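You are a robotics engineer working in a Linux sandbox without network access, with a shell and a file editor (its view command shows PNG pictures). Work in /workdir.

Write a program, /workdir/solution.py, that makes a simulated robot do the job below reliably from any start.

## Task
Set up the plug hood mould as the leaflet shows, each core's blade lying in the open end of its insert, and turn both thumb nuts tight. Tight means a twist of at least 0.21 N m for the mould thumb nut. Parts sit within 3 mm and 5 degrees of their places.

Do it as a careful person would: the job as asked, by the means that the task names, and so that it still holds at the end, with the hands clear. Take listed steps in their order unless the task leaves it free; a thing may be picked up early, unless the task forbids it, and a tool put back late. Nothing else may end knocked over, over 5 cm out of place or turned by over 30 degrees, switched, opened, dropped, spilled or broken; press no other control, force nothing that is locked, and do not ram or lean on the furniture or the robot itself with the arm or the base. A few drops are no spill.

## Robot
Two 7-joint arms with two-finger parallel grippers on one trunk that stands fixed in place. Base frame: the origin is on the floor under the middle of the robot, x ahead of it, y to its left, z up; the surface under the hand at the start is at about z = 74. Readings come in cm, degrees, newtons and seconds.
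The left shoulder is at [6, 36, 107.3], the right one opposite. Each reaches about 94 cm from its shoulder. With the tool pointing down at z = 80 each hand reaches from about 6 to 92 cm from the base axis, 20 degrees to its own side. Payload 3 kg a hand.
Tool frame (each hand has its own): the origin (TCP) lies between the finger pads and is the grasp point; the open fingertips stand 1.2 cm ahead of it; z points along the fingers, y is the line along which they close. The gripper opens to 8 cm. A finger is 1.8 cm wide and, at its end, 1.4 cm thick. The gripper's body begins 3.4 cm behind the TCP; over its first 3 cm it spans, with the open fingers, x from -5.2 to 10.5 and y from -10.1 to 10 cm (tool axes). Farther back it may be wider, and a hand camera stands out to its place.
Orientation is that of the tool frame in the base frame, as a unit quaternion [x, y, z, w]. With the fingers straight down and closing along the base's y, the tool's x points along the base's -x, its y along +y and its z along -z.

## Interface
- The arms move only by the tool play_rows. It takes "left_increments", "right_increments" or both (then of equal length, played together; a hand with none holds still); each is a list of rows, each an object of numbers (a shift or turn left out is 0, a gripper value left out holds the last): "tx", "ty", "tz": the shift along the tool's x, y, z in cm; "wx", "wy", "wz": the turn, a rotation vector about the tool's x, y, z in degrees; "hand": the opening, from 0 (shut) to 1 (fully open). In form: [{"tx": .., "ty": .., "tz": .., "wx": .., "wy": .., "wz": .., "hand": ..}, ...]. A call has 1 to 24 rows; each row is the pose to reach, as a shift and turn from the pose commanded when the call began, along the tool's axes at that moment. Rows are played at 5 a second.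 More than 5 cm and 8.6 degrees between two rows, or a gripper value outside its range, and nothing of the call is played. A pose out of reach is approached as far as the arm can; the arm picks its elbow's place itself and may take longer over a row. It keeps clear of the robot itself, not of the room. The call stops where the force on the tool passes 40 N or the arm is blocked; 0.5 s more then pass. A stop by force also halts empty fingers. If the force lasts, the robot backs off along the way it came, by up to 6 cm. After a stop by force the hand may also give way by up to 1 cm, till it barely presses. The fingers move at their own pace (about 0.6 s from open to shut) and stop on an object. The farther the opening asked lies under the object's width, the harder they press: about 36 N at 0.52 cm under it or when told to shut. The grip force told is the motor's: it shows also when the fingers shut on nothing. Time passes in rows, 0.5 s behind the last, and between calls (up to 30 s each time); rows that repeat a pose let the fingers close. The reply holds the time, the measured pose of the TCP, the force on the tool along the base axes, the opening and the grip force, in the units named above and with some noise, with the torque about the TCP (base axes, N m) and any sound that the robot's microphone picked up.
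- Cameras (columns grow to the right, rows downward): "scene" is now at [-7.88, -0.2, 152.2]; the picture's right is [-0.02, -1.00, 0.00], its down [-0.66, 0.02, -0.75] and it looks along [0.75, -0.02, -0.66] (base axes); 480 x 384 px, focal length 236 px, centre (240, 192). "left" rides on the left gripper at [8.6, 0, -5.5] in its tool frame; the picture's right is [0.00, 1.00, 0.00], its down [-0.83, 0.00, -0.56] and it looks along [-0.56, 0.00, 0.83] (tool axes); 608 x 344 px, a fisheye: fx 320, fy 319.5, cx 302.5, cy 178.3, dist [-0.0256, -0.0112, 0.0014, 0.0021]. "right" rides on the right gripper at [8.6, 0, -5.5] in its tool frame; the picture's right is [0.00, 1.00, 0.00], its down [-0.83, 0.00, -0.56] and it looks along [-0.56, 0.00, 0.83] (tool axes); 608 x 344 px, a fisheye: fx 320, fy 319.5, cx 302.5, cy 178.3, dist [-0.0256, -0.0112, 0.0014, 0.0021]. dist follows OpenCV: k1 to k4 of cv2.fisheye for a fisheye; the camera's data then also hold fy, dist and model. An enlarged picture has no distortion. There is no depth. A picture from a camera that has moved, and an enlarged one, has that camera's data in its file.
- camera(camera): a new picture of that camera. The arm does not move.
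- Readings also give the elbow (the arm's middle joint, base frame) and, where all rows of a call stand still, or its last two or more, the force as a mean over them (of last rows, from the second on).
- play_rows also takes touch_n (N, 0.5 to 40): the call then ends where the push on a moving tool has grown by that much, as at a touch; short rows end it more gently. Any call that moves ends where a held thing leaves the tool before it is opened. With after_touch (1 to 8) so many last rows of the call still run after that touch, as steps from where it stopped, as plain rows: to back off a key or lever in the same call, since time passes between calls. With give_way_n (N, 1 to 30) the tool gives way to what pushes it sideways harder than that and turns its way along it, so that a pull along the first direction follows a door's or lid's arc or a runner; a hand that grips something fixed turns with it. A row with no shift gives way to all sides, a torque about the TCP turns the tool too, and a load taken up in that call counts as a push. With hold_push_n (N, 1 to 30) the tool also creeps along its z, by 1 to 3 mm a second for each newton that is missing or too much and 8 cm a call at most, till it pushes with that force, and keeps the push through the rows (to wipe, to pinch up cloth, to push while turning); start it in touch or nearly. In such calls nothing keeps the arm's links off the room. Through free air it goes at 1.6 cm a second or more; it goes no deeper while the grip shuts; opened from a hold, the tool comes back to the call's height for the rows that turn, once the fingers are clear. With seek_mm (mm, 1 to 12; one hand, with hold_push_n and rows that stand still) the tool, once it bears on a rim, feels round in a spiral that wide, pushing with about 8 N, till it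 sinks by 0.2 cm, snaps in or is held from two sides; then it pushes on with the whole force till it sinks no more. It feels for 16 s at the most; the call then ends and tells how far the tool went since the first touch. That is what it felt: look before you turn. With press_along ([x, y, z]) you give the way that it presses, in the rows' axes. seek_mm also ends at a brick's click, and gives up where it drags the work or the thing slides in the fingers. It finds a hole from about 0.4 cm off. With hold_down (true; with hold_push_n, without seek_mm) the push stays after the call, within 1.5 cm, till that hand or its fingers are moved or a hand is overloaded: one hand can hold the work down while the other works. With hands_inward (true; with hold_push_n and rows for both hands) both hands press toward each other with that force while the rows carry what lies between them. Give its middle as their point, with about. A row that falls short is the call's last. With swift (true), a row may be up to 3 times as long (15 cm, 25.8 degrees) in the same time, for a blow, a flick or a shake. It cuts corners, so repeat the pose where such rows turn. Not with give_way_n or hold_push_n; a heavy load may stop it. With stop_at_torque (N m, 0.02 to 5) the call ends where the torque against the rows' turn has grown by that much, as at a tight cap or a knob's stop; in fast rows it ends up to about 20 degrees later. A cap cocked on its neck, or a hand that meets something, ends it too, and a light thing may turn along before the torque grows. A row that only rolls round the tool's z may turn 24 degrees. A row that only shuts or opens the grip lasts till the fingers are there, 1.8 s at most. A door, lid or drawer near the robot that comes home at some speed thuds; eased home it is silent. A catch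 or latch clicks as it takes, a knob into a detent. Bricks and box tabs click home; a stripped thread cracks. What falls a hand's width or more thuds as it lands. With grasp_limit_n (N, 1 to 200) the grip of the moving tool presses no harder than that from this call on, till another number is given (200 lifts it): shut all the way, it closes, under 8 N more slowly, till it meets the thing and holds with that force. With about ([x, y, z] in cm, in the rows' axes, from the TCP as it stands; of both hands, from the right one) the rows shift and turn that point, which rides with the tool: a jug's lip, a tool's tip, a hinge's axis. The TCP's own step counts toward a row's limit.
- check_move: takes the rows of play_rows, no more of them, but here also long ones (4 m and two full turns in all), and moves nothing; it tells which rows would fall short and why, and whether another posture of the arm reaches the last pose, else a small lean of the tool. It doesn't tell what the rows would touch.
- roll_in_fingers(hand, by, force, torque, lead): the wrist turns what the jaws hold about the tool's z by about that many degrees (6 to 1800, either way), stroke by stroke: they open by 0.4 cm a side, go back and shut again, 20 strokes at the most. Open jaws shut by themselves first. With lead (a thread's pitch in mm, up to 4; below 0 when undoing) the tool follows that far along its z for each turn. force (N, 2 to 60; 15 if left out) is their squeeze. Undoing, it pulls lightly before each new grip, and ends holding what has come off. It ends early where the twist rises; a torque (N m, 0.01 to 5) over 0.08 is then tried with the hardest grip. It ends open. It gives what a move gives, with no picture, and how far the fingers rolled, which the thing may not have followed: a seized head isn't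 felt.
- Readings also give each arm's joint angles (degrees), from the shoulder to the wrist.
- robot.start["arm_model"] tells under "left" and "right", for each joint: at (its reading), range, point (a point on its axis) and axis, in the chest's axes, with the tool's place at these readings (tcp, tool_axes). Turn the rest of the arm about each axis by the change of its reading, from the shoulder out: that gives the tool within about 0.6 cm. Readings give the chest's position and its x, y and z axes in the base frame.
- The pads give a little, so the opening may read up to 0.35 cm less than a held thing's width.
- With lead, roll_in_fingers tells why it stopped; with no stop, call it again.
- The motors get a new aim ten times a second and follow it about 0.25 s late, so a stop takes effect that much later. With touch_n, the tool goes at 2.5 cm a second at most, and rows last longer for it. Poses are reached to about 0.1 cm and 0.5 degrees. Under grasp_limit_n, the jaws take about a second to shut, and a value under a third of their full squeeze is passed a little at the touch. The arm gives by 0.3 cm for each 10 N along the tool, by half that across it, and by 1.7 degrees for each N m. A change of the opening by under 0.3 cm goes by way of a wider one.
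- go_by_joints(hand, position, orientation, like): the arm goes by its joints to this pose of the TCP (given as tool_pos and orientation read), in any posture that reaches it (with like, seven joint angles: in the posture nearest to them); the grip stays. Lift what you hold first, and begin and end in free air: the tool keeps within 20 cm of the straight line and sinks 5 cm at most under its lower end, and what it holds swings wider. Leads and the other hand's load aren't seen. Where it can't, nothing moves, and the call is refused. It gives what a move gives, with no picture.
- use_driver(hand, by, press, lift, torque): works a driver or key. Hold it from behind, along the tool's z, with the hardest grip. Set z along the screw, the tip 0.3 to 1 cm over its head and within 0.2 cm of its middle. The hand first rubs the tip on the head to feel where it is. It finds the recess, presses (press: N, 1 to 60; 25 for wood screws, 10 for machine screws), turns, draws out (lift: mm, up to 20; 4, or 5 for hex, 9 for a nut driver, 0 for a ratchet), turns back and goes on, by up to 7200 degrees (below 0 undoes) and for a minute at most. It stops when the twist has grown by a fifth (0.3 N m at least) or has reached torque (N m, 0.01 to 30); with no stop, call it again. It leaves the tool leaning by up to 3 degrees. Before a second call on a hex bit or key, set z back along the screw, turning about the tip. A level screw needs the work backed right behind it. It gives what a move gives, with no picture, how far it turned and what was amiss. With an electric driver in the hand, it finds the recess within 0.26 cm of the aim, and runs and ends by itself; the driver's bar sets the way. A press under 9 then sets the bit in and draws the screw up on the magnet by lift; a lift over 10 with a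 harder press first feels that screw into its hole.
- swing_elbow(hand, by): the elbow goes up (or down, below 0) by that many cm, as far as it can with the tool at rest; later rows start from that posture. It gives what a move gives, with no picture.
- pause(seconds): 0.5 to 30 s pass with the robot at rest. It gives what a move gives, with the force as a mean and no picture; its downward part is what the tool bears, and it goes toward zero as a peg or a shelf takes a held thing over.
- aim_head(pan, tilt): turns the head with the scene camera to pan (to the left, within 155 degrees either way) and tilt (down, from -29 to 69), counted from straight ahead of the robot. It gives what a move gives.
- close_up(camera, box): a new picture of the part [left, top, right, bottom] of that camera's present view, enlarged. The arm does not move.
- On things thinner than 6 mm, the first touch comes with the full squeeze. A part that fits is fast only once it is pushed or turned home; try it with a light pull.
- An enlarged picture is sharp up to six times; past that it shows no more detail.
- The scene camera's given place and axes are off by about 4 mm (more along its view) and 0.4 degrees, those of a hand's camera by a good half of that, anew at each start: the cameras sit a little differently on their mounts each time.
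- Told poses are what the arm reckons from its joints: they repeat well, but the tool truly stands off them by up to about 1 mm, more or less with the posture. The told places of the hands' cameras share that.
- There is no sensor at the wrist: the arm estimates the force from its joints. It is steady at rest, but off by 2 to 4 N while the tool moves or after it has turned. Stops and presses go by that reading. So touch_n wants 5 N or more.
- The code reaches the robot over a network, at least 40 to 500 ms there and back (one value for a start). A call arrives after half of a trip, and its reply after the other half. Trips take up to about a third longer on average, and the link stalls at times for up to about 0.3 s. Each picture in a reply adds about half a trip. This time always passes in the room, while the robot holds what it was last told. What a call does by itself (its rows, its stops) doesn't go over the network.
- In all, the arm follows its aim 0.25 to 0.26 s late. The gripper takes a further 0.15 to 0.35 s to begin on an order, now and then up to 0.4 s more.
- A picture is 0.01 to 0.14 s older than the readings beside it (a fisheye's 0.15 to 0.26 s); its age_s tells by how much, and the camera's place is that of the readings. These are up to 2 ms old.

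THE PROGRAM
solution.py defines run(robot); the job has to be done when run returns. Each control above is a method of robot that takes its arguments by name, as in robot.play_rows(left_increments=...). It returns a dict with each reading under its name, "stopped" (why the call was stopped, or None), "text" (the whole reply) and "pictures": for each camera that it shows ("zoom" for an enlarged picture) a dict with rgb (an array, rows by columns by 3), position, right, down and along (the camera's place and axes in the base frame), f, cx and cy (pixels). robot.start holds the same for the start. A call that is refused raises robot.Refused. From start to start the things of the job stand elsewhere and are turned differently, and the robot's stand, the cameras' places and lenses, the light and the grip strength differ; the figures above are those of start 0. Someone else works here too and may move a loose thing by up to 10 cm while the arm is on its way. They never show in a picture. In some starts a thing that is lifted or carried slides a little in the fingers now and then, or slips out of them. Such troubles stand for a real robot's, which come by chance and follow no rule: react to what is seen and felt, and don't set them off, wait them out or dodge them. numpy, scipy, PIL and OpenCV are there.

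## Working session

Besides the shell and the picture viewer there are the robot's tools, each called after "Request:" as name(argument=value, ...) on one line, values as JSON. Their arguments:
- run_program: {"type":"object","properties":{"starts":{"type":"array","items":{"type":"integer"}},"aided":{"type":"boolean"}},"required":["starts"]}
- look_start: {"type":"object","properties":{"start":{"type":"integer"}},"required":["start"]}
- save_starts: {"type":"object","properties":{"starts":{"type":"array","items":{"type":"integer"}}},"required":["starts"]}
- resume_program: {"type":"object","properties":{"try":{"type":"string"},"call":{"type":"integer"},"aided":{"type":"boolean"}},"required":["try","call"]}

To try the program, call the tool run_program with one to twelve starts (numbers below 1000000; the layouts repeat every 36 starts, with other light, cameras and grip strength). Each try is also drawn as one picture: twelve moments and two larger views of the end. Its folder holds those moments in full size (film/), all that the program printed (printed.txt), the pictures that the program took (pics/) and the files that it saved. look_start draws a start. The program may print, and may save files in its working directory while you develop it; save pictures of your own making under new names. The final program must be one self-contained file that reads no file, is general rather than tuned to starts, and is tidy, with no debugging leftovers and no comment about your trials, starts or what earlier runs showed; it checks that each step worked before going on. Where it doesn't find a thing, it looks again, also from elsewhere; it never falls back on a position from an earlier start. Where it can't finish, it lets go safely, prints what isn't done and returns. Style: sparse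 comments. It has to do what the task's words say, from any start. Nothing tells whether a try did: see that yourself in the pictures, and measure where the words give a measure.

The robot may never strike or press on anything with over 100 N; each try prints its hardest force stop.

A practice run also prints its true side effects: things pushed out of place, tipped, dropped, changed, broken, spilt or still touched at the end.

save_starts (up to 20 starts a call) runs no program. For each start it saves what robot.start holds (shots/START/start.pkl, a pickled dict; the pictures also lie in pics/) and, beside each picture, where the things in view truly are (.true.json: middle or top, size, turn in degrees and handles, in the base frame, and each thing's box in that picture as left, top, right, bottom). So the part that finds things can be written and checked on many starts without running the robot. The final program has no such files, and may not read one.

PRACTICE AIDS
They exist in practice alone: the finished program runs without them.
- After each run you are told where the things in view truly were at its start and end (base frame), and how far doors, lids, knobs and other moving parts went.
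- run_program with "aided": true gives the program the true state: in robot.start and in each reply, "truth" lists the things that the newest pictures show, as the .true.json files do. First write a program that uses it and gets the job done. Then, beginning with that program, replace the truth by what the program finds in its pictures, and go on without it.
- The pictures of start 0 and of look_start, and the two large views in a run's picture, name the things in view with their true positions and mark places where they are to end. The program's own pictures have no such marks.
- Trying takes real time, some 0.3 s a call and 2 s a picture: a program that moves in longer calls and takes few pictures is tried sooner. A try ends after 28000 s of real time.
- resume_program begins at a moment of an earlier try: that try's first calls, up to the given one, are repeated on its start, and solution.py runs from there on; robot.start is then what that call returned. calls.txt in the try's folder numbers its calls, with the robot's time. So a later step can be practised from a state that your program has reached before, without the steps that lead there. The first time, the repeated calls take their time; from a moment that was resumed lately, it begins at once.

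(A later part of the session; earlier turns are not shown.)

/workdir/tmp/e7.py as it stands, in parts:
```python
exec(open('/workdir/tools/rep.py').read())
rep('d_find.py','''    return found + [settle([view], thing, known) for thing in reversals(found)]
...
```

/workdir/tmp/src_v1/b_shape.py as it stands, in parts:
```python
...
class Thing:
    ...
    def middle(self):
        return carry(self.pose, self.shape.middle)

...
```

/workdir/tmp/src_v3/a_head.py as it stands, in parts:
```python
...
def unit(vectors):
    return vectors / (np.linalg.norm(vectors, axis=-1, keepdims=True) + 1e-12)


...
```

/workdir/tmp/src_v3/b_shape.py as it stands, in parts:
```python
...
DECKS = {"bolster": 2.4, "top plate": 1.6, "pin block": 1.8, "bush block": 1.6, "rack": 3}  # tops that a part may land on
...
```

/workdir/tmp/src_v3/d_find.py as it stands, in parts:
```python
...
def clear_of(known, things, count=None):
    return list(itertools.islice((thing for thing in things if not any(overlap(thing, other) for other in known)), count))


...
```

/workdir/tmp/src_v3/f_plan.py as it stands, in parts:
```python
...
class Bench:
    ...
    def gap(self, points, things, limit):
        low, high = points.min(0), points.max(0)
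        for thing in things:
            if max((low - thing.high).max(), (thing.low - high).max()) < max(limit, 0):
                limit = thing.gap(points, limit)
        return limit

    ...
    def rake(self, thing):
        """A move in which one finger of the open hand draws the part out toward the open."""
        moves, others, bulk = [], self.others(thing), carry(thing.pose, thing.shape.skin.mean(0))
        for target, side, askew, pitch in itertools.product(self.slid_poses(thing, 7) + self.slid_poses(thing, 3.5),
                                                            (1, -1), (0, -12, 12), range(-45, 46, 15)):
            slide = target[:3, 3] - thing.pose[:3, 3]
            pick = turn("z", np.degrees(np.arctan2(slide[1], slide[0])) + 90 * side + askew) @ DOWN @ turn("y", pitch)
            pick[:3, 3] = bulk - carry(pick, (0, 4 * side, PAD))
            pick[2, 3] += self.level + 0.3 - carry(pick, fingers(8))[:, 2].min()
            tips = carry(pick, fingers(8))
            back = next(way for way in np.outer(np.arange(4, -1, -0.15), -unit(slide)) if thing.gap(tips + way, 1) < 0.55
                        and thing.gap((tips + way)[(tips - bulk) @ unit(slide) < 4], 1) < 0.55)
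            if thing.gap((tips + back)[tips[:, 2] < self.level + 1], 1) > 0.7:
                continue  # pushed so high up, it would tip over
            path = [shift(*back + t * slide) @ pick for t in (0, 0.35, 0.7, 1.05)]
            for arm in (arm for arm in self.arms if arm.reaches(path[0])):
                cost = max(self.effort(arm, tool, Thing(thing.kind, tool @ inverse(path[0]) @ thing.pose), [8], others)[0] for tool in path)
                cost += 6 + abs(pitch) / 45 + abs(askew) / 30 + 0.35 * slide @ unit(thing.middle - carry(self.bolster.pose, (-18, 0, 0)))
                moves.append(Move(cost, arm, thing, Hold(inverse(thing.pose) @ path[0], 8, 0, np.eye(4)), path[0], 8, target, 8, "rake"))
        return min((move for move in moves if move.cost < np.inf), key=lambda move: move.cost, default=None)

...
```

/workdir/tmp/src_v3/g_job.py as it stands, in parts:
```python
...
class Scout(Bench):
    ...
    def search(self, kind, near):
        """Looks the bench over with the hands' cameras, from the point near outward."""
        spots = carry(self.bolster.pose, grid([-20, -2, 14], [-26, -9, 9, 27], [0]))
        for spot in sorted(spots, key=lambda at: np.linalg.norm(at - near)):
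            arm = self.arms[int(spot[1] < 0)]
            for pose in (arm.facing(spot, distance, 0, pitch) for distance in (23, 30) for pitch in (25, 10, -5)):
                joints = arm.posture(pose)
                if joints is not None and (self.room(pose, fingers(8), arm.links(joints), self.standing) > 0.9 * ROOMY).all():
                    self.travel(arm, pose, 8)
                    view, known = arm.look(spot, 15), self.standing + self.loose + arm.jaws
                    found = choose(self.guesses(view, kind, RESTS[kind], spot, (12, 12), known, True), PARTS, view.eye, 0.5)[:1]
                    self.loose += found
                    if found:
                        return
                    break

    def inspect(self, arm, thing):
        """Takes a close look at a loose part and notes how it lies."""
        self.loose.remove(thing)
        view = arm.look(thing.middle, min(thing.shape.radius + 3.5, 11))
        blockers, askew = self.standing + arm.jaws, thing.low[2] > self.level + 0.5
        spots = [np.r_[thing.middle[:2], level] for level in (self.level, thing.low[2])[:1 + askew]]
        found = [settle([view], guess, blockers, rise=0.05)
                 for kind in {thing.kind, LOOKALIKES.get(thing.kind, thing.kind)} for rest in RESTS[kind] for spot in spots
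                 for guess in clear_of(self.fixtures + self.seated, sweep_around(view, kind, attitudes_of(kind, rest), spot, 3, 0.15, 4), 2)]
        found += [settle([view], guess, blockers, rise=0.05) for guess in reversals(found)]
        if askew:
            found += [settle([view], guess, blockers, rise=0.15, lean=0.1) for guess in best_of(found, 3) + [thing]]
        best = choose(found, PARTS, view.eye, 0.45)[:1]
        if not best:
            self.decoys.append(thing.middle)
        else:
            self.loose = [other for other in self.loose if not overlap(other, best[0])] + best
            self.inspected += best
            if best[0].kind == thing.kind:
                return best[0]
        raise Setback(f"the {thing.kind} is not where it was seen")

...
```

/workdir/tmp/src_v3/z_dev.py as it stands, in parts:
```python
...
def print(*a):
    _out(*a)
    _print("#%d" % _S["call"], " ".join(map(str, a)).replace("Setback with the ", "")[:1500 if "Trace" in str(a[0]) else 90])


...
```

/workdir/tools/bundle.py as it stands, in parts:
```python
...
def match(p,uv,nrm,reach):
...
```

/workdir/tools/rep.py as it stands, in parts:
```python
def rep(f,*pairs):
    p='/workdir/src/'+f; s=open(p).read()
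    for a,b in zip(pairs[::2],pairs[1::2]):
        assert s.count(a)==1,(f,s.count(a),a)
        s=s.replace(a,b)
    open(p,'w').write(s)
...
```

```bash
cd /workdir && cat src/h_run.py
```

```text
# ---------------------------------------------------------------- the job

STROKE, TIGHT_TORQUE = 285, 0.3
NUT_TOOL = shift(z=2.05) @ DOWN  # high enough for the fingertips to pass over the guide pin
TAPS = [radius * turn("z", angle)[:2, 0] for radius, step in ((0, 360), (0.13, 60), (0.25, 30)) for angle in range(0, 360, step)]
EMPTY, MOST_SETBACKS = 0.15, 12


class Job(Scout):
    def __init__(self, robot):
        super().__init__(robot)
        self.move = None
        self.nut = None  # a nut that is on its stud but not tight yet: the arm, its final pose, and how far it has to go

    def hover_over(self, arm, move):
        """A pose above the grip from which to look, shifted aside where things are close."""
        joints, others = arm.posture(move.pick), self.others(move.thing)

        def ease(offset):
            room = self.room(shift(*offset) @ move.pick, fingers(5), arm.links(joints) + offset, others)
            return (room / ROOMY).min() - 0.1 * np.hypot(*offset[:2]) + arm.reaches(shift(*offset) @ move.pick)

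        offsets = grid([0, -1, 1], [0, -1, 1], [HOVER])
        return shift(*offsets[0] if joints is None else max(offsets, key=ease)) @ move.pick

    def approach(self, things, planner):
        """Brings a hand over the easiest of the things. Gives the move to make with it, or None."""
        for looks in range(5):
            move = min(filter(None, map(planner, things)), key=lambda option: option.cost, default=None)
            if not move:
                return None
            distance, angle = separation(move.arm.pose, shift(z=HOVER) @ move.pick)
            if not looks or distance > 2.5 or angle > 17:
                self.travel(move.arm, self.hover_over(move.arm, move), max(move.opening, 5))
                if looks < 3:
                    things = [self.inspect(move.arm, move.thing)]
                    continue
            return move

    def next_move(self, seat):
        things = [thing for thing in self.loose if thing.kind == seat.kind]
        if not things:
            raise Setback(f"no {seat.kind} is in sight")
        perched = [thing for thing in things if thing.low[2] > self.level + 0.5]
        move = self.approach(perched or things, lambda thing: self.plan(thing, seat))
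        if not move:
            neighbours = [other for other in self.loose if any(0 < np.linalg.norm(other.middle - thing.middle) - 1
                                                               < thing.shape.radius + 5 for thing in things)]
            move = self.approach(neighbours, lambda thing: self.relocation(thing, alike(thing.kind, thing.pose)[0]))
        if not move:
            self.decoys += [thing.middle for thing in things if thing not in self.inspected]
            raise Setback(f"no {seat.kind} is within reach")
        return move

    def check_grip(self):
        hold = self.move.hold
        if not EMPTY < self.move.arm.opening < hold.width + 0.3 + 3 * abs(hold.slant[1, 2]):
            raise Setback(f"the {self.move.thing.kind} is not in the fingers")

    def pick(self, move):
        arm, thing, self.move = move.arm, move.thing, move
        above = self.hover_over(arm, move)
        arm.play(between(arm.pose, above, 1) + [above] * 3, move.opening)
        for height, stride in ((3, 0.5), (0, 0.5), (0, 0.2)):
            if height or separation(arm.pose, move.pick)[0] > 0.25:
                arm.feel(shift(z=height) @ move.pick, stride, 8)
        if separation(arm.pose, move.pick)[0] > 0.25:
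            raise Setback(f"the fingers met something on the way to the {thing.kind}")
        arm.glide(move.pick)
        self.loose.remove(thing)
        if move.way == "rake":
            return
        arm.set_opening(0)
        self.check_grip()
        off = untwist(inverse(arm.pose) @ move.pick) * (1, 0, 1, 0, 1, 0)
        self.load = Thing(thing.kind, twist(off) @ inverse(move.hold.pose))
        if move.way != "drag":
            arm.glide(shift(z=3) @ arm.pose, 1)
            self.check_grip()

    def let_go(self, arm, opening):
        arm.set_opening(opening)
        self.load = None
        arm.glide(shift(z=HOVER) @ arm.pose, 0.8)

    def set_down(self, arm, target, release):
        self.travel(arm, shift(z=1.5) @ target @ inverse(self.load.pose))
        spins = range(-45, 46, 3) if "core" in self.load.kind else ()
        self.regard_load(arm, arm.look(carry(arm.pose, self.load.middle), 7), arm.jaws, spins)
        goal = target @ inverse(self.load.pose)
        arm.glide(shift(z=0.8) @ goal, 0.5)
        arm.lower(shift(z=0.1) @ goal, 0.05)
        self.loose.append(Thing(self.load.kind, target))
        self.inspected.append(self.loose[-1])
        self.let_go(arm, release)

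    def draw_near(self, move):
        move.arm.feel(shift(*move.target[:2, 3] - move.thing.pose[:2, 3], 0.05) @ move.arm.pose, 0.5, 15)
        slide = move.arm.pose[:2, 3] - move.pick[:2, 3]
        self.loose.append(Thing(move.thing.kind, shift(*slide) @ move.thing.pose))
        if move.way == "rake":
            move.arm.glide(shift(*-0.4 * unit(slide)) @ move.arm.pose)
        self.let_go(move.arm, move.release)

    def insert(self, move, seat):
        """Lowers the held part into its seat. Gives the seat's pose as this hand sees it and how far short it stopped."""
        arm, place = move.arm, inverse(self.bolster.pose) @ move.target
        home, entered = {"top plate": (0.2, 0.6), "thumb nut": (1, 1.6)}.get(seat.kind, (0.12, 0.4))
        self.travel(arm, shift(z=seat.depth + 1.1) @ move.target @ inverse(self.load.pose))
        for taps in (1, 1, 7, len(TAPS)):
            target = self.aim(arm, seat) @ place
            goal = target @ inverse(self.load.pose)
            distance, angle = separation(goal, move.target @ move.hold.pose)
            if (distance > 0.4 or angle > 3) and not self.effort(arm, goal, Thing(seat.kind, target), [move.release], self.others(None))[1]:
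                raise Setback(f"the {seat.kind} has slid in the fingers")
            for tap in TAPS[:taps] if separation(arm.pose, goal)[1] < 2.5 else ():
                arm.glide(shift(*tap, seat.depth + 0.3) @ goal, 0.4)
                short = arm.lower(shift(*tap) @ goal, home)
                self.check_grip()
                note("short", arm.pose[:3, 3] - goal[:3, 3], tap)
                if short < entered:
                    return shift(*tap) @ target, short
                arm.glide(shift(z=seat.depth + 0.4 - short) @ arm.pose, 0.4)
            arm.glide(shift(z=seat.depth + 0.9) @ goal, 0.5)
        raise Setback(f"the {seat.kind} does not go in")

    def install(self, seat):
        move = self.next_move(seat)
        self.pick(move)
        if move.way == "seat":
            target, short = self.insert(move, seat)
            if seat.kind == "thumb nut":
                self.nut, self.load = (move.arm, target, short), None
                return
            self.let_go(move.arm, move.release)
            seated, seen = self.view_seat(move.arm, seat.kind, target)
            if not seated:
                self.loose += [seen] if seen else []
                self.inspected.append(seen)
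                raise Setback(f"the {seat.kind} does not sit in its place")
            self.tick_off(seat)
        elif move.way == "shift":
            self.set_down(move.arm, move.target, move.release)
        else:
            self.draw_near(move)
        self.shifts += move.way != "seat"
        if self.shifts > 5:
            raise Setback(f"no good grip on the {seat.kind} is found")

    def tighten(self, seat):
        """Runs the nut down in long strokes, then turns it until the wrist feels it tight."""
        arm, target, short = self.nut

        def tool(rise):
            return shift(*target[:3, 3] + UP * max(rise, 0)) @ turn("z", heading(arm.pose @ DOWN)) @ NUT_TOOL

        def stroke(degrees, rise, stride):
            arm.roll(arm.roll_to_middle() - degrees / 2, 4)
            arm.glide(tool(rise))
            arm.set_opening(0)
            if arm.opening < 2:
                self.nut = None
                raise Setback("the thumb nut is not on its stud")
            arm.roll(degrees, 0, stride)

        if separation(arm.pose, tool(short))[0] > 2:
            self.travel(arm, tool(4), 5)
            arm.feel(tool(short), 0.4)
        for done in range(int(short / (THREAD_PITCH * STROKE / 360))):
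            self.nut = arm, target, short - (done + 1) * THREAD_PITCH * STROKE / 360
            stroke(STROKE, self.nut[2] - 0.1, 20)
        for _ in range(6):
            arm.roll(arm.roll_to_middle(), 4)
            arm.glide(tool(0))
            if arm.turn_until(TIGHT_TORQUE):
                break
        else:
            raise Setback("the thumb nut does not get tight")
        stroke(70, 0, 10)
        self.let_go(arm, 4.2)
        seated, seen = self.view_seat(arm, seat.kind, target)
        if not seated:
            self.nut = arm, target, 0.3
            raise Setback("the thumb nut is not down on the plate")
        self.nut = None
        self.tick_off(seat)

    def tick_off(self, seat):
        self.done.append(seat)
        self.setbacks, self.shifts, self.decoys = 0, 0, []

    def free_hand(self):
        """Puts down whatever the working hand holds and takes the hand away."""
        arm = self.active
        if not arm:
            return
        arm.send([{}] * 3)
        if self.load and arm.opening < EMPTY:
            self.load = None
        if not self.load and arm.opening > EMPTY and arm.squeeze > 5:
            arm.set_opening(arm.opening + 1)
        if arm.pose[2, 3] < self.level + 9:
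            arm.feel(shift(z=3.5) @ arm.pose, 0.5, 20)
        if self.load:
            held, hold = Thing(self.load.kind, arm.pose @ self.load.pose), self.move.hold._replace(pose=inverse(self.load.pose))
            targets = self.free_poses(held, self.move.target)
            _, target, release = min((self.landing(arm, held, one, arm.pose, targets) for one in (hold, self.move.hold)),
                                     key=lambda option: option[0])
            if target is None:
                raise Setback(f"there is nowhere to put the {held.kind} down")
            self.set_down(arm, target, release)
        self.park()

    def recover(self, seat):
        near = (self.active.pose if self.active else self.bolster.pose)[:3, 3]
        self.free_hand()
        if self.nut:
            return
        self.survey(self.overview(), seat.kind)
        guesses = [thing for thing in self.loose if thing.kind == seat.kind]
        if not guesses or len(self.decoys) in (2, 5) and not any(thing in self.inspected for thing in guesses):
            self.loose = [thing for thing in self.loose if thing not in guesses]
            self.search(seat.kind, near)

    def work(self):
        troubled = False
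        while len(self.done) < len(SEATS) and self.setbacks < MOST_SETBACKS:
            seat = SEATS[len(self.done)]
            try:
                if self.head_mend is None:
                    self.begin()
                elif troubled:
                    self.recover(seat)
                elif self.nut:
                    self.tighten(seat)
                else:
                    self.install(seat)
                troubled = False
            except (Setback, self.robot.Refused) as trouble:
                print(f"Setback with the {seat.kind}: {trouble}")
                self.setbacks, troubled = self.setbacks + 1, True

    def finish(self):
        for _ in range(3):
            try:
                self.free_hand()
            except (Setback, self.robot.Refused) as trouble:
                print(f"Setback while clearing the hands: {trouble}")
        left = [seat.kind for seat in SEATS[len(self.done):]]
        print("Not done: " + ", ".join(left) if left else "The mould is set up and both thumb nuts are tight.")


def run(robot):
    job = Job(robot)
    try:
        job.work()
    finally:
        job.finish()
```

```bash
cd /workdir && cat src/z_dev.py && cat tools/odd.py && cat tools/lib.py | head -120
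```

```text
# ================================================================ development only
import pickle, time, os, traceback
np.set_printoptions(precision=2, suppress=True, linewidth=220)
_S = dict(call=0, n=0, log=[], job=None)


def _out(*a, **k):
    with open("trace.txt", "a") as f:
        _print(*a, file=f)


def _versus(a):
    T = [t for t in _S.get("truth") or [] if a.kind in PARTS and a.kind.split()[0] in t["name"] and "block" not in t["name"] and "rod" not in t["name"]]
    if not T:
        return ""
    t = min(T, key=lambda t: np.linalg.norm(a.middle - t["centre"]))
    d = a.middle - t["centre"]
    h = 0 if a.kind in ROUND or a.tilt > 20 else wrap(heading(a.pose) - t["yaw"] - 90)
    h = (h + 90) % 180 - 90 if a.kind == "top plate" else h
    return " {%s%.2f %.2f %.2f h%.0f T%.0f}" % ("WRONG " * bool(np.linalg.norm(d) > .6 or abs(h) > 12 or abs(a.tilt - t["tilt"]) > 12), *d, h, t["tilt"])


def _fmt(a):
    if isinstance(a, Thing):
        return "%s%s h%.0f t%.0f s%.2f e%.1f" % (a.kind, np.round(a.middle, 2), heading(a.pose), a.tilt, a.score, a.evidence) + _versus(a)
    if isinstance(a, Move):
        return "Move(%s c%.2f w%.1f hc%.1f open%.1f/%.1f pick y%.0f l%.0f end y%.0f l%.0f%s)" % (
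            a.arm.side, a.cost, a.hold.width, a.hold.cost, a.opening, a.release, heading(a.pick @ DOWN), lean_of(a.pick),
            heading(a.target @ a.hold.pose @ DOWN), lean_of(a.target @ a.hold.pose), " " + a.way.upper() + " sl%.0f" % (2 * np.degrees(untwist(a.hold.slant)[3])) + " at%s" % np.round(carry(a.hold.pose, UP * PAD), 2))
    if isinstance(a, Seat):
        return "%s@%.1f" % (a.kind, a.pose[1, 3])
    if isinstance(a, Arm):
        return a.side
    if isinstance(a, (float, np.floating)):
        return "%.3f" % a
    if isinstance(a, (list, tuple)):
        return "[" + "; ".join(map(_fmt, a)) + "]"
    if isinstance(a, np.ndarray) and a.shape == (4, 4):
        return str(untwist(a) * [1, 1, 1, 57.3, 57.3, 57.3])
    return "{..}" if isinstance(a, (dict, View)) else str(a)


_print = print


def note(*args, view=None, things=()):
    tag = ""
    if view is not None:
        im = (255 * (np.clip(view.rgb[:, :, ::-1], 0, 255) / 255.) ** .7).astype(np.uint8).copy()
        for i, t in enumerate(things):
            for u in np.round(traced(view, t.shape, inverse(view.pose) @ t.pose)[1]).astype(int):
                im[u[1]:u[1] + 1 + (view.size[0] < 700), u[0]:u[0] + 1 + (view.size[0] < 700)] = (0, 255, 0) if i == 0 or len(things) > 3 else (0, 0, 255)
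        _S["n"] += 1
        tag = "v%03d_%03d_%s.jpg" % (_S["call"], _S["n"], args[0])
        cv2.putText(im, tag[:-4], (4, 20), 0, .7, (0, 255, 255), 2)
        cv2.imwrite(tag, im)
    _out("#%d" % _S["call"], *map(_fmt, args), tag, flush=True)


def _trace(cls, name):
    f = getattr(cls, name)

    def g(self, *a, **k):
        t0 = time.process_time()
        try:
            r = f(self, *a, **k)
        except Setback as e:
            note("!!", name, *a, "SETBACK:", e)
            raise
        note(name, *a, "->", r, "(%.1fs)" % (time.process_time() - t0))
        return r
    setattr(cls, name, g)


for _n in "plan inspect calibrate_hand search set_down draw_near tighten recover".split():
    if hasattr(Job, _n):
        _trace(Job, _n)
_install = Job.install


def _install_saved(self, seat):
    pickle.dump(dict(mend=[a.mend for a in self.arms], offset=[a.offset for a in self.arms], head=self.head_mend, level=self.level, bolster=self.bolster.pose,
                     fixtures=[(t.kind, t.pose) for t in self.fixtures], loose=[(t.kind, t.pose, t.score) for t in self.loose],
                     done=len(self.done), active=self.active and self.active.side), open("state_%03d.pkl" % _S["call"], "wb"))
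    note("=====", seat)
    return _install(self, seat)


Job.install = _install_saved
_choose = choose
_look = Arm.look


def _look_kept(self, *a, **k):
    _S["view"] = _look(self, *a, **k)
    return _S["view"]


Arm.look = _look_kept


def choose(found, wanted, eye, *a, **k):
    r = _choose(found, wanted, eye, *a, **k)
    if "view" in _S and np.allclose(eye, _S["view"].eye):
        note("look", sorted(found, key=lambda t: -t.evidence * t.score)[:3], view=_S["view"], things=r[:1])
    else:
        note("found", r)
    return r


class _Spy:
    def __init__(self, robot):
        self._r, self.start, self.Refused = robot, robot.start, robot.Refused

    def __getattr__(self, name):
        def call(**k):
            _S["call"] += 1
            r = getattr(self._r, name)(**k)
            if r.get("truth"):
                _S["truth"] = r["truth"] + (_S.get("truth", []) if k.get("camera") == "scene" and _S["log"][-1][1].get("camera") == "scene" else [])
            _S["log"].append((name, k, {a: b for a, b in r.items() if a != "pictures"},
                              {c: {a: b for a, b in p.items() if a != "rgb"} for c, p in (r.get("pictures") or {}).items()}))
            side = k.get("hand") or next((s for s in ("left", "right") if s + "_increments" in k), None)
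            if side and side + "_tool_pos" in r:
                rows = k.get(side + "_increments", [{}])
                _out("   .%d %s %s n%d %s t%.0f" % (_S["call"], name[:4], side[0], len(rows), {a: b for a, b in k.items() if "incr" not in a and a != "hand"} or "", r["time_s"]),
                      r[side + "_tool_pos"], "F", r[side + "_contact_force"], "w", r[side + "_gripper_width"], r[side + "_gripper_force"],
                      "q", np.round(r[side + "_joint angles"]).astype(int).tolist(), r["stopped"] or "", flush=True)
            return r
        return call


_run = run


def print(*a):
    _out(*a)
    _print("#%d" % _S["call"], " ".join(map(str, a)).replace("Setback with the ", "")[:1500 if "Trace" in str(a[0]) else 90])


def run(robot):
    spy = _Spy(robot)
    if RESUME:
        st = pickle.loads(RESUME)
        spy.start = st["start"]

        def begin(self):
            _S["job"] = self
            for a, m, o in zip(self.arms, st["mend"], st.get("offset", np.zeros((2, 3)))):
                a.mend, a.reading, a.offset = m, robot.start, o
            self.head_mend, self.level, self.bolster = st["head"], st["level"], Thing("bolster", st["bolster"])
            self.fixtures, self.loose = [Thing(*t) for t in st["fixtures"]], [Thing(*t) for t in st["loose"]]
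            self.done, self.active = SEATS[:st["done"]], next((a for a in self.arms if a.side == st["active"]), None)
        Job.begin = begin
        _S["call"] = RESUME_CALL
    t0 = time.time()
    try:
        _run(spy)
    except Exception:
        print(traceback.format_exc())
    print("END calls", _S["call"], "cpu %.0f real %.0f" % (time.process_time(), time.time() - t0))
    pickle.dump((spy.start, _S["log"]), open("log.pkl", "wb"))
import re,glob,sys,numpy as np
for f in sorted(glob.glob('/workdir/runs/%s*/trace.txt'%sys.argv[1])):
    out=[]; kind=''
    for l in open(f):
        m=re.match(r'#(\d+) ===== ([a-z ]+)@',l)
        if m: kind=m[2]
        n=l.split()[0] if l.strip() else ''
        m=re.match(r'#\d+ seat ([a-z ]+)\[.*?s(\d\.\d+) e.*?[\d}] \[(.*?)\]',l)
        if m:
            o=np.linalg.norm(np.array(m[3].split(),float))
            if o>.16 or float(m[2])-o<.48: out.append('%s seat %s s%s o%.2f'%(n,kind,m[2],o))
        m=re.match(r'#\d+ load \[.*?\] (\d\.\d+) slid(!?) \[(.*?)\] (\d\.\d+).*?(\{.*\})? v',l)
        if m and (m[2] or float(m[1])<.42 or 'WRONG' in l): out.append('%s load %s %s %s%s %s'%(n,kind,m[1],m[2],m[4],m[5]))
        m=re.match(r'#\d+ short \[(.*?)\]',l)
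        if m and float(m[1].split()[2])>(.95 if kind=='thumb nut' else .2): out.append('%s short %s %s'%(n,kind,m[1].split()[2]))
        if re.match(r'#\d+ inspect',l) and 'WRONG' in l.split('->')[1]: out.append('%s inspect %s'%(n,l.split('->')[1].strip()[:-7]))
        m=re.match(r'#\d+ draw_near .*(DRAG|RAKE)',l)
        if m: out.append('%s %s %s'%(n,m[1],kind))
        if '40 N' in l and l.startswith('   .'): out.append(n+' FORCE')
    print(f.split('/')[-2][4:],' | '.join(out))
import pickle,sys,time,glob,json
sys.path.insert(0,'/workdir/tools')
for _f in sorted(glob.glob('/workdir/src/[a-y]_*.py')): exec(compile(open(_f).read(),_f,'exec'))
from mont import mont
from layouts import truth
np.set_printoptions(precision=2,suppress=True,linewidth=200)
NAMES={'brass cavity insert':'brass insert','copper cavity insert':'copper insert','wide core pin':'wide core','slim core pin':'slim core','guide pin':'guide pin','mould top plate':'top plate','sprue bush':'sprue bush','mould thumb nut':'thumb nut'}
def true_things(s):
    return [(NAMES[t['name']],np.array(t['centre']),t['yaw']+90,t['tilt']) for t in truth(s%36) if t['name'] in NAMES]
def true_bolster(s):
    T=truth(s%36)
    for n,d in(('mould bolster',(0,0)),('guide rod',(9.5,-32.9)),('return spring',(3,-32.9)),('nylon spacer',(-3,-32.9))):
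        c=[t['centre'] for t in T if t['name']==n]
        if c: c=max(c,key=lambda c:c[1]); return np.array([c[0]-d[0],c[1]-d[1],74.])
def draw(view,things,im=None,col=(0,255,0),label=True):
    if im is None: im=(255*(np.clip(view.rgb[:,:,::-1],0,255)/255.)**.75).astype(np.uint8).copy()
    for t in things:
        for u in np.round(traced(view,t.shape,inverse(view.pose)@t.pose)[1]).astype(int): im[u[1],u[0]]=col
        u=view.project(t.middle).astype(int)
        if label: cv2.putText(im,'%s %.2f'%(t.kind[:5],t.score),(int(u[0])-25,int(u[1])-22),0,0.4,(0,255,255),1)
    return im
def old_mosaic(s):
    V=pickle.load(open(f'/workdir/runs/008_start{s}/survey.pkl','rb')); I=[p['rgb'].astype(np.float32) for p in V]
    def g(a,b): return np.median((a.sum(1)+1)/(b.sum(1)+1))
    I[1]*=g(I[4][0],I[1][-1]); I[0]*=g(I[1][:,0],I[0][:,-1]); I[2]*=g(I[1][:,-1],I[2][:,0]); I[3]*=g(I[4][:,0],I[3][:,-1]); I[5]*=g(I[4][:,-1],I[5][:,0])
    return dict(V[0],rgb=np.vstack([np.hstack(I[:3]),np.hstack(I[3:])]))
def note(*a,**k): pass
exec(open('/workdir/src/z_dev.py').read().split('_print = print')[0])
class FakeRobot:
    Refused=RuntimeError
    def __init__(s,n): s.start=pickle.load(open(f'/workdir/shots/{n}/start.pkl','rb'))
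def true_job(s):
    j=Job(FakeRobot(s)); B=true_bolster(s); j.bolster=Thing('bolster',shift(*B))
    j.fixtures=[Thing(k,shift(*B+(x,y,0))) for k,x,y in(('leaflet',25,0),('leaflet',25.2,-58.7),('pin block',15,19.7),('bush block',14.5,-19.7),('rack',7,-35.7))]
    for k,c,yaw,tilt in true_things(s):
        j.loose.append(Thing(k,shift(c[0],c[1],74)@resting(k,turn('z',yaw)@turn('y',90 if tilt>45 else 0))))
    return j
def restore(run,call):
    """Job as it was at the last saved state before call, with the readings of that call."""
    start,log=pickle.load(open(f'/workdir/runs/{run}/log.pkl','rb'))
    r=FakeRobot(0); r.start=start; j=Job(r)
    f=[f for f in sorted(glob.glob(f'/workdir/runs/{run}/state_*.pkl')) if int(f[-7:-4])<=call][-1]; st=pickle.load(open(f,'rb'))
    for a,m,o in zip(j.arms,st['mend'],st.get('offset',np.zeros((2,3)))):
        a.mend=m; a.offset=o; a.reading=[l[2] for l in log[:call] if 'left_tool_pos' in l[2]][-1]
    j.head_mend,j.level,j.bolster=st['head'],st['level'],Thing('bolster',st['bolster'])
    j.fixtures,j.loose=[Thing(*t) for t in st['fixtures']],[Thing(*t) for t in st['loose']]
    j.done,j.active=SEATS[:st['done']],next((a for a in j.arms if a.side==st['active']),None); j.log=log
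    return j
_LOGS={}
def runlog(run):
    if run not in _LOGS: _LOGS[run]=pickle.load(open(f'/workdir/runs/{run}/log.pkl','rb'))[1]
    return _LOGS[run]
def picture(run,call):
    log=runlog(run); n=sum('zoom' in l[3] for l in log[:call])
    f=sorted(glob.glob(f'/workdir/runs/{run}/pics/*_zoom.png'),key=lambda f:int(f.split('/')[-1].split('_')[0]))[n-1]
    return dict(log[call-1][3]['zoom'],rgb=cv2.imread(f)[:,:,::-1])
```

```bash
cd /workdir && python3 tools/odd.py 019 | cut -c1-220 | head -120
```

```text
start36 
start37 #139 load wide core 0.145 !0.686 {-0.20 0.02 0.22 h1 T0} | #230 short slim core 0.28
start39 #213 short top plate 0.8 | #325 short thumb nut 2.04 | #331 short thumb nut 1.97 | #337 short thumb nut 1.99 | #341 short thumb nut 1.97 | #345 short thumb nut 1.98 | #349 short thumb nut 1.99
start43 
start45 #78 short copper insert 0.86 | #101 short copper insert 0.83
start49 #139 DRAG wide core
start59 #102 short copper insert 0.94 | #108 short copper insert 0.82 | #114 short copper insert 0.86 | #118 short copper insert 0.83 | #122 short copper insert 0.89 | #126 short copper insert 0.88 | #130 short copper in
start61 #222 inspect guide pin[74.34 -2.82 76.1 ] h180 t180 s0.61 e1.7 {WRONG 10.04 6.38 -1.40 h0 T0} | #243 inspect guide pin[74.36 -2.77 76.1 ] h180 t180 s0.56 e1.5 {WRONG 10.06 6.43 -1.40 h0 T0} | #378 short thumb nut
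start63 #179 short guide pin 0.88 | #233 DRAG top plate | #247 short top plate 0.91 | #254 short top plate 0.88 | #261 short top plate 0.91 | #266 short top plate 0.9 | #271 short top plate 0.92 | #276 short top plate 0.
start67 #177 short slim core 1.08
start69 
start71 #61 short brass insert 0.87 | #135 DRAG wide core | #204 short guide pin 0.91
```

```bash
cd /workdir && grep -n -B12 -A10 "#102 short" runs/019_start59/trace.txt | cut -c1-330; python3 - <<'P'
import pickle
s,log=pickle.load(open('runs/019_start59/log.pkl','rb'))
for i in range(96,104):
    l=log[i]; print(i+1,l[0],[ (t['name'],t['centre']) for t in l[2].get('truth',[]) if 'copper' in t['name']])
P
```

```text
106-   .92 play l n6 {'touch_n': 8} t193 [71.49, 26.23, 79.46] F [0.3, -0.3, -0.2] w 6.19 0.2 q [13, 42, -5, 100, 6, 38, 56] 
107-   .93 play l n7 {'touch_n': 8} t195 [71.34, 26.21, 76.4] F [0.7, 1.0, -0.3] w 6.19 0.1 q [13, 46, -5, 99, 6, 36, 56] 
108-   .94 play l n2  t196 [71.34, 26.21, 76.4] F [0.7, 0.9, -0.3] w 6.19 0.1 q [13, 46, -5, 99, 6, 36, 56] 
109-   .95 play l n1  t197 [71.33, 26.22, 76.4] F [0.6, 0.9, -0.4] w 3.98 38.0 q [13, 46, -5, 99, 6, 36, 56] 
110-   .96 play l n4  t199 [71.36, 26.22, 79.31] F [0.4, 0.6, -1.4] w 3.98 37.8 q [13, 42, -5, 100, 6, 38, 56] 
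111-   .97 play l n20  t204 [71.29, 26.22, 80.96] F [-2.0, 3.7, 2.2] w 3.98 38.0 q [-8, 42, 18, 100, -19, 41, -56] 
112-   .98 play l n17  t209 [64.27, 0.99, 79.98] F [-2.1, 3.8, 1.6] w 3.98 37.6 q [11, 47, 23, 95, -25, 43, -44] 
113-#99 load [ 0.09  0.    0.03  0.01 -0.25 -0.  ] 0.660 slid [-0.02 -0.    0.21 -0.03 -2.09  0.03] 0.770 copper insert[64.29  0.99 78.56] h0 t0 s0.66 e0.0 {-0.01 -0.01 -0.04 h0 T0} v099_017_load.jpg
114-#99 aim [ 0.    0.    0.01  0.12 -0.05 -0.04] [ 0.79 35.27] v099_018_aim.jpg
115-   .100 play l n4  t211 [64.31, 0.89, 79.16] F [-2.7, 3.6, 2.1] w 3.98 37.7 q [11, 48, 23, 94, -25, 44, -44] 
116-   .101 play l n13 {'touch_n': 7} t213 [64.34, 0.89, 78.8] F [-0.5, 0.3, 0.4] w 3.98 38.0 q [12, 49, 22, 93, -25, 43, -44] stopped in row 7 (left hand): the force on the tool changed by as much as was asked; the commanded pose now lies on the row's line, as far along as the tool got
117-   .102 play l n10 {'touch_n': 7} t215 [64.34, 0.88, 78.79] F [0.1, -0.1, 0.2] w 3.98 37.9 q [12, 48, 22, 93, -25, 43, -44] stopped in row 6 (left hand): the force on the tool changed by as much as was asked; the commanded pose now lies on the row's line, as far along as the tool got
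118:#102 short [ 0.03 -0.01  0.94] [0. 0.] 
119-   .103 play l n3  t216 [64.31, 0.92, 79.2] F [0.7, 0.1, -2.0] w 3.98 37.5 q [11, 48, 23, 94, -25, 43, -44] 
120-   .104 play l n3  t217 [64.29, 0.9, 79.73] F [0.8, -0.5, -1.8] w 3.98 38.5 q [11, 47, 23, 94, -25, 44, -44] 
121-#105 load [-0.    0.    0.02  0.06  0.15 -0.04] 0.673 slid [-0.04  0.    0.13 -0.1  -2.96  0.07] 0.737 copper insert[64.31  0.92 78.29] h0 t0 s0.67 e0.0 {0.01 -0.08 -0.11 h0 T0} v105_019_load.jpg
122-#105 aim [ 0.02 -0.02  0.02  0.1  -0.08 -0.02] [ 0.78 31.63] v105_020_aim.jpg
123-   .106 play l n3  t218 [64.29, 0.81, 79.22] F [1.3, -0.2, -0.8] w 3.98 38.3 q [11, 48, 23, 94, -25, 43, -44] 
124-   .107 play l n13 {'touch_n': 7} t221 [64.39, 0.85, 78.73] F [-1.0, -0.6, -0.1] w 3.98 37.9 q [11, 49, 23, 93, -25, 43, -45] stopped in row 9 (left hand): the force on the tool changed by as much as was asked; the commanded pose now lies on the row's line, as far along as the tool got
125-   .108 play l n9 {'touch_n': 7} t223 [64.32, 0.8, 78.7] F [0.7, -2.8, 0.0] w 3.98 38.0 q [12, 48, 22, 94, -25, 43, -44] stopped in row 5 (left hand): the force on the tool changed by as much as was asked; the commanded pose now lies on the row's line, as far along as the tool got
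126-#108 short [-0.01 -0.07  0.82] [0. 0.] 
127-   .109 play l n3  t224 [64.33, 0.96, 79.27] F [0.0, -0.4, -3.1] w 3.98 38.0 q [11, 48, 22, 94, -25, 43, -44] 
128-   .110 play l n3  t225 [64.32, 0.87, 79.78] F [-0.2, -0.4, -3.1] w 3.98 37.9 q [11, 48, 23, 94, -24, 44, -44] 
97 play_rows [('copper cavity insert', [71.3, 26.3, 79.6]), ('copper cavity insert', [64.3, -2.7, 76.4])]
98 play_rows [('copper cavity insert', [64.3, 1.0, 78.6]), ('copper cavity insert', [64.3, -2.7, 76.4])]
99 close_up [('copper cavity insert', [64.3, 1.0, 78.6]), ('copper cavity insert', [64.3, -2.7, 76.4])]
100 play_rows [('copper cavity insert', [64.3, 1.0, 77.8]), ('copper cavity insert', [64.3, -2.7, 76.4])]
101 play_rows [('copper cavity insert', [64.3, 1.0, 77.4]), ('copper cavity insert', [64.3, -2.7, 76.4])]
102 play_rows [('copper cavity insert', [64.3, 1.0, 77.4]), ('copper cavity insert', [64.3, -2.7, 76.4])]
103 play_rows [('copper cavity insert', [64.3, 1.0, 77.8]), ('copper cavity insert', [64.3, -2.7, 76.4])]
104 play_rows [('copper cavity insert', [64.3, 1.0, 78.3]), ('copper cavity insert', [64.3, -2.7, 76.4])]
```

```bash
cd /workdir && grep -n -B9 -A3 "met something" runs/019_start71/trace.txt | cut -c1-360; grep -n -B9 -A3 "met something" runs/019_start37/trace.txt | cut -c1-360; python3 - <<'P'
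import pickle
for run,c,k in (('71',237,'plate'),('37',51,'brass')):
    s,log=pickle.load(open('runs/019_start%s/log.pkl'%run,'rb'))
    for i in range(c-8,c+3):
        l=log[i]; print(i+1,l[0],[ (t['centre'],t['yaw']) for t in l[2].get('truth',[]) if k in t['name']])
P
```

```text
298-   .231 play l n20  t593 [68.34, 18.79, 89.06] F [-1.6, 0.3, -1.6] w 6.56 0.1 q [12, 28, 1, 109, 23, 40, 63] 
299-   .232 play l n11  t597 [81.89, 6.24, 81.78] F [-0.8, 1.1, -1.7] w 6.56 0.0 q [18, 67, 0, 53, 26, 54, 99] 
300-#233 look [top plate[83.3  -4.49 74.93] h6 t0 s0.91 e55.8 {0.10 0.01 0.13 h1 T0}; top plate[83.3  -4.47 75.28] h-174 t180 s0.89 e40.1 {WRONG 0.10 0.03 0.48 h0 T0}; top plate[83.08 -2.28 74.98] h6 t0 s0.62 e33.2 {WRONG -0.12 2.22 0.18 h1 T0}] v233_048_look.jpg
301-#233 inspect left top plate[83.03 -4.44 74.85] h5 t0 s0.86 e64.6 {-0.17 0.06 0.05 h0 T0} -> top plate[83.3  -4.49 74.93] h6 t0 s0.91 e55.8 {0.10 0.01 0.13 h1 T0} (0.5s) 
302-#233 plan top plate[83.3  -4.49 74.93] h6 t0 s0.91 e55.8 {0.10 0.01 0.13 h1 T0} top plate@0.0 -> Move(left c12.10 w4.4 hc2.8 open6.6/5.1 pick y96 l30 end y96 l30 DRAG sl0 at[ 0.  10.8  2.1]) (17.9s) 
303-   .234 play l n5  t617 [82.23, 6.43, 82.53] F [0.0, 1.1, -0.3] w 6.56 0.0 q [14, 65, 4, 56, 31, 52, 93] 
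304-   .235 play l n7 {'touch_n': 8} t619 [82.21, 6.45, 79.52] F [-0.6, 0.6, 0.1] w 6.56 0.0 q [14, 69, 5, 53, 31, 50, 92] 
305-   .236 play l n7 {'touch_n': 8} t621 [82.27, 6.51, 76.76] F [-0.5, 2.0, 4.0] w 6.53 0.0 q [14, 74, 5, 49, 31, 50, 92] 
306-   .237 play l n2 {'touch_n': 8} t622 [82.26, 6.52, 76.72] F [-0.3, 3.8, 7.5] w 6.56 0.0 q [14, 73, 5, 50, 31, 50, 93] 
307:Setback with the top plate: the fingers met something on the way to the top plate
308-   .238 play l n3  t623 [82.26, 6.52, 76.72] F [0.0, 3.3, 7.5] w 6.56 0.0 q [14, 73, 5, 50, 31, 50, 93] 
309-   .239 play l n8 {'touch_n': 20} t626 [82.05, 6.26, 79.69] F [0.6, -1.4, 0.7] w 6.56 0.1 q [15, 68, 4, 55, 31, 49, 93] 
310-   .240 play l n20  t630 [50.86, 34.82, 97.54] F [1.8, 0.6, -0.1] w 6.56 0.0 q [-2, -9, 1, 145, 14, 44, 20] 
43-#45 plan brass insert[67.14 16.78 75.02] h18 t0 s0.56 e8.8 {0.04 -0.02 0.02 h-0 T0} brass insert@5.4 -> Move(left c1.71 w4.0 hc0.7 open6.2/5.2 pick y-72 l7 end y-90 l7 SEAT sl0 at[0.  0.  2.2]) (0.2s) 
44-   .46 play l n14  t112 [67.04, 16.74, 82.49] F [1.4, -1.1, 0.1] w 6.17 0.0 q [8, 38, 12, 102, -19, 47, -41] 
45-#47 look [brass insert[67.06 16.78 74.99] h18 t0 s0.70 e15.4 {-0.04 -0.02 -0.01 h0 T0}; brass insert[67.07 16.78 74.97] h18 t180 s0.75 e9.2 {WRONG -0.03 -0.02 -0.03 h0 T0}; brass insert[67.07 16.76 74.93] h-161 t180 s0.74 e9.1 {WRONG -0.03 -0.04 -0.07 h0 T0}] v047_006_look.jpg
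46-#47 inspect left brass insert[67.14 16.78 75.02] h18 t0 s0.56 e8.8 {0.04 -0.02 0.02 h-0 T0} -> brass insert[67.06 16.78 74.99] h18 t0 s0.70 e15.4 {-0.04 -0.02 -0.01 h0 T0} (0.6s) 
47-#47 plan brass insert[67.06 16.78 74.99] h18 t0 s0.70 e15.4 {-0.04 -0.02 -0.01 h0 T0} brass insert@5.4 -> Move(left c1.69 w4.0 hc0.7 open6.2/5.2 pick y-72 l8 end y-90 l7 SEAT sl0 at[0.  0.  2.2]) (0.1s) 
48-   .48 play l n4  t115 [67.05, 16.74, 82.49] F [2.1, -1.2, -0.5] w 6.17 0.0 q [8, 38, 12, 102, -19, 47, -41] 
49-   .49 play l n7 {'touch_n': 8} t117 [67.1, 16.7, 79.44] F [-0.2, -2.0, 1.4] w 6.17 0.0 q [8, 41, 11, 101, -20, 44, -40] 
50-   .50 play l n6 {'touch_n': 8} t120 [67.07, 16.66, 77.17] F [-0.3, 0.8, 0.3] w 6.17 0.0 q [8, 44, 11, 100, -20, 42, -39] stopped in row 6 (left hand): the force on the tool changed by as much as was asked; the commanded pose now lies on the row's line, as far along as the tool got
51-   .51 play l n4 {'touch_n': 8} t121 [67.0, 16.72, 77.16] F [-0.8, 1.1, 0.9] w 6.17 0.1 q [8, 44, 11, 100, -20, 42, -39] stopped in row 4 (left hand): the force on the tool changed by as much as was asked; the commanded pose now lies on the row's line, as far along as the tool got
52:Setback with the brass insert: the fingers met something on the way to the brass insert
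53-   .52 play l n3  t123 [67.01, 16.69, 77.16] F [-0.9, 1.2, 0.6] w 6.17 0.1 q [8, 44, 11, 100, -20, 42, -39] 
54-   .53 play l n7 {'touch_n': 20} t125 [67.04, 16.71, 80.67] F [-0.2, -0.7, -1.2] w 6.17 0.0 q [8, 40, 12, 102, -19, 45, -40] 
55-   .54 play l n20  t130 [39.04, 44.99, 103.71] F [-0.3, 1.1, 0.4] w 6.17 0.0 q [-13, -35, -2, 157, -2, 58, -20] 
230 play_rows [([83.2, -4.5, 74.8], 95.0)]
231 play_rows [([83.2, -4.5, 74.8], 95.0)]
232 play_rows [([83.2, -4.5, 74.8], 95.0)]
233 close_up [([83.2, -4.5, 74.8], 95.0)]
234 play_rows [([83.2, -4.5, 74.8], 95.0)]
235 play_rows [([76.9, -5.3, 74.8], 95.0)]
236 play_rows [([76.8, -5.2, 75.2], 94.0)]
237 play_rows [([76.8, -5.2, 75.2], 94.0)]
238 play_rows [([76.8, -5.2, 75.2], 94.0)]
239 play_rows [([76.8, -5.3, 74.8], 94.0)]
240 play_rows [([76.8, -5.3, 74.8], 94.0)]
44 play_rows [([64.3, -6.3, 76.4], -90.0), ([67.1, 16.8, 75.0], -72.0)]
45 close_up [([64.3, -6.3, 76.4], -90.0), ([67.1, 16.8, 75.0], -72.0)]
46 play_rows [([64.3, -6.3, 76.4], -90.0), ([67.1, 16.8, 75.0], -72.0)]
47 close_up [([64.3, -6.3, 76.4], -90.0), ([67.1, 16.8, 75.0], -72.0)]
48 play_rows [([64.3, -6.3, 76.4], -90.0), ([67.1, 16.8, 75.0], -72.0)]
49 play_rows [([64.3, -6.3, 76.4], -90.0), ([61.6, 17.0, 75.0], -71.0)]
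50 play_rows [([64.3, -6.3, 76.4], -90.0), ([61.6, 16.9, 75.0], -71.0)]
51 play_rows [([64.3, -6.3, 76.4], -90.0), ([61.5, 17.0, 75.0], -71.0)]
52 play_rows [([64.3, -6.3, 76.4], -90.0), ([61.5, 17.0, 75.0], -71.0)]
53 play_rows [([64.3, -6.3, 76.4], -90.0), ([61.5, 17.0, 75.0], -71.0)]
54 play_rows [([64.3, -6.3, 76.4], -90.0), ([61.5, 17.0, 75.0], -71.0)]
```

```bash
cd /workdir && python3 - <<'P'
import re,glob,collections,numpy as np
D=collections.defaultdict(list)
for f in glob.glob('runs/01[89]_*/trace.txt'):
    for l in open(f):
        if re.match(r'#\d+ inspect',l):
            r=l.split('->')[1]
            m=re.match(r' ([a-z ]+)\[.*?t(\d+) s(-?\d\.\d+) e(-?[\d.]+)',r)
            D[m[1]].append((float(m[4]),float(m[3]),int(m[2]),'WRONG' in r))
for k,v in D.items():
    v.sort(); print(k,len(v),v[:7],'med',np.median([x[0] for x in v]))
P
grep -h "Setback" runs/019_*/trace.txt | cut -c1-110 | sort | uniq -c | sort -rn
```

```text
brass insert 46 [(12.2, 0.68, 0, False), (12.3, 0.66, 0, False), (12.3, 0.67, 0, False), (12.4, 0.68, 0, False), (12.7, 0.71, 0, False), (12.9, 0.68, 0, False), (13.1, 0.72, 0, False)] med 15.05
copper insert 41 [(12.2, 0.66, 0, False), (12.5, 0.68, 0, False), (12.9, 0.69, 0, False), (13.1, 0.66, 0, False), (13.2, 0.68, 0, False), (13.2, 0.68, 0, False), (13.3, 0.7, 0, False)] med 14.7
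wide core 60 [(1.4, 0.52, 162, True), (4.8, 0.48, 90, True), (4.9, 0.51, 90, True), (5.2, 0.47, 165, True), (6.0, 0.46, 9, True), (6.4, 0.5, 0, True), (6.4, 0.54, 7, True)] med 10.9
slim core 48 [(7.4, 0.56, 90, False), (9.9, 0.73, 0, False), (10.1, 0.74, 0, False), (10.3, 0.72, 0, False), (10.3, 0.78, 0, False), (10.8, 0.78, 0, False), (10.9, 0.85, 0, False)] med 12.6
guide pin 61 [(1.5, 0.56, 180, True), (1.6, 0.51, 0, False), (1.7, 0.61, 180, True), (2.1, 0.64, 0, False), (2.4, 0.48, 90, False), (2.4, 0.49, 0, False), (2.5, 0.49, 0, False)] med 3.6
top plate 24 [(37.8, 0.82, 0, False), (38.4, 0.86, 0, False), (38.5, 0.93, 0, False), (39.2, 0.87, 0, False), (41.1, 0.88, 0, False), (41.1, 0.9, 0, False), (41.6, 0.92, 0, False)] med 42.8
sprue bush 18 [(7.0, 0.63, 90, False), (8.0, 0.8, 90, False), (8.7, 0.66, 0, False), (9.3, 0.7, 0, False), (9.8, 0.71, 0, False), (10.2, 0.75, 0, False), (10.3, 0.76, 0, False)] med 10.55
thumb nut 61 [(6.8, 0.62, 0, False), (7.0, 0.63, 0, False), (7.0, 0.63, 0, False), (7.2, 0.64, 0, False), (7.3, 0.65, 0, False), (7.5, 0.66, 0, False), (7.5, 0.67, 0, False)] med 8.0
      4 Setback with the guide pin: the guide pin is not where it was seen
      2 Setback with the wide core: the wide core is not in the fingers
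      2 Setback with the guide pin: the guide pin is not in the fingers
      2 Setback with the brass insert: the brass insert is not where it was seen
      1 Setback with the wide core: stopped in row 6 (right hand): the held thing left the tool; the commanded pose is
      1 Setback with the wide core: stopped in row 2 (left hand): the held thing left the tool; the commanded pose is 
      1 Setback with the top plate: the top plate is not where it was seen
      1 Setback with the top plate: the fingers met something on the way to the top plate
      1 Setback with the top plate: stopped in row 9 (left hand): the held thing left the tool; the commanded pose is 
      1 Setback with the thumb nut: stopped in row 9 (right hand): the held thing left the tool; the commanded pose is
      1 Setback with the slim core: the slim core is not in the fingers
      1 Setback with the slim core: stopped in row 15 (left hand): the held thing left the tool; the commanded pose is
      1 Setback with the slim core: stopped in row 1 (right hand): the held thing left the tool; the commanded pose is
      1 Setback with the guide pin: stopped in row 5 (left hand): the held thing left the tool; the commanded pose is 
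      1 Setback with the guide pin: stopped in row 13 (left hand): the held thing left the tool; the commanded pose is
      1 Setback with the copper insert: the copper insert is not in the fingers
      1 Setback with the brass insert: the fingers met something on the way to the brass insert
```

```bash
cd /workdir && cat > tmp/e.py <<'P'
exec(open('tools/rep.py').read())
rep('src/g_job.py','''        spots = [np.r_[thing.middle[:2], level] for level in (self.level, thing.low[2])[:1 + askew]]
''','''        spots = [np.r_[thing.middle[:2], level] for level in (self.level, thing.low[2])[:1 + askew]]
        bulky = self.fixtures + self.seated + [other for other in self.loose if other.kind in DECKS]
''','''for guess in clear_of(self.fixtures + self.seated, sweep_around''','''for guess in clear_of(bulky, sweep_around''',
'''                    if found:
                        return
                    break
''','''                    if found:
                        return
                    break
        self.decoys = []
''')
rep('src/f_plan.py','''            back = next(way for way in np.outer(np.arange(4, -1, -0.15), -unit(slide)) if thing.gap(tips + way, 1) < 0.55
                        and thing.gap((tips + way)[(tips - bulk) @ unit(slide) < 4], 1) < 0.55)
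            if thing.gap((tips + back)[tips[:, 2] < self.level + 1], 1) > 0.7:
''','''            pusher = tips[(tips - bulk) @ unit(slide) < 4]
            back = next((way for way in np.outer(np.arange(4, -1, -0.15), -unit(slide)) if thing.gap(pusher + way, 1) < 0.55), None)
            if back is None or thing.gap((tips + back)[tips[:, 2] < self.level + 1], 1) > 0.7:
''')
P
python3 tmp/e.py && tools/build.sh dev
```

```text
Traceback (most recent call last):
  File "/workdir/tmp/e.py", line 2, in <module>
    rep('src/g_job.py','''        spots = [np.r_[thing.middle[:2], level] for level in (self.level, thing.low[2])[:1 + askew]]
    ~~~^^^^^^^^^^^^^^^^^^^^^^^^^^^^^^^^^^^^^^^^^^^^^^^^^^^^^^^^^^^^^^^^^^^^^^^^^^^^^^^^^^^^^^^^^^^^^^^^^^^^^^^^^^^^^^^^^^^^^^^
  File "<string>", line 2, in rep
FileNotFoundError: [Errno 2] No such file or directory: '/workdir/src/src/g_job.py'
```

```bash
cd /workdir && sed -i "s#'src/#'#" tmp/e.py && python3 tmp/e.py && tools/build.sh dev
```

```text
1869 lines
```

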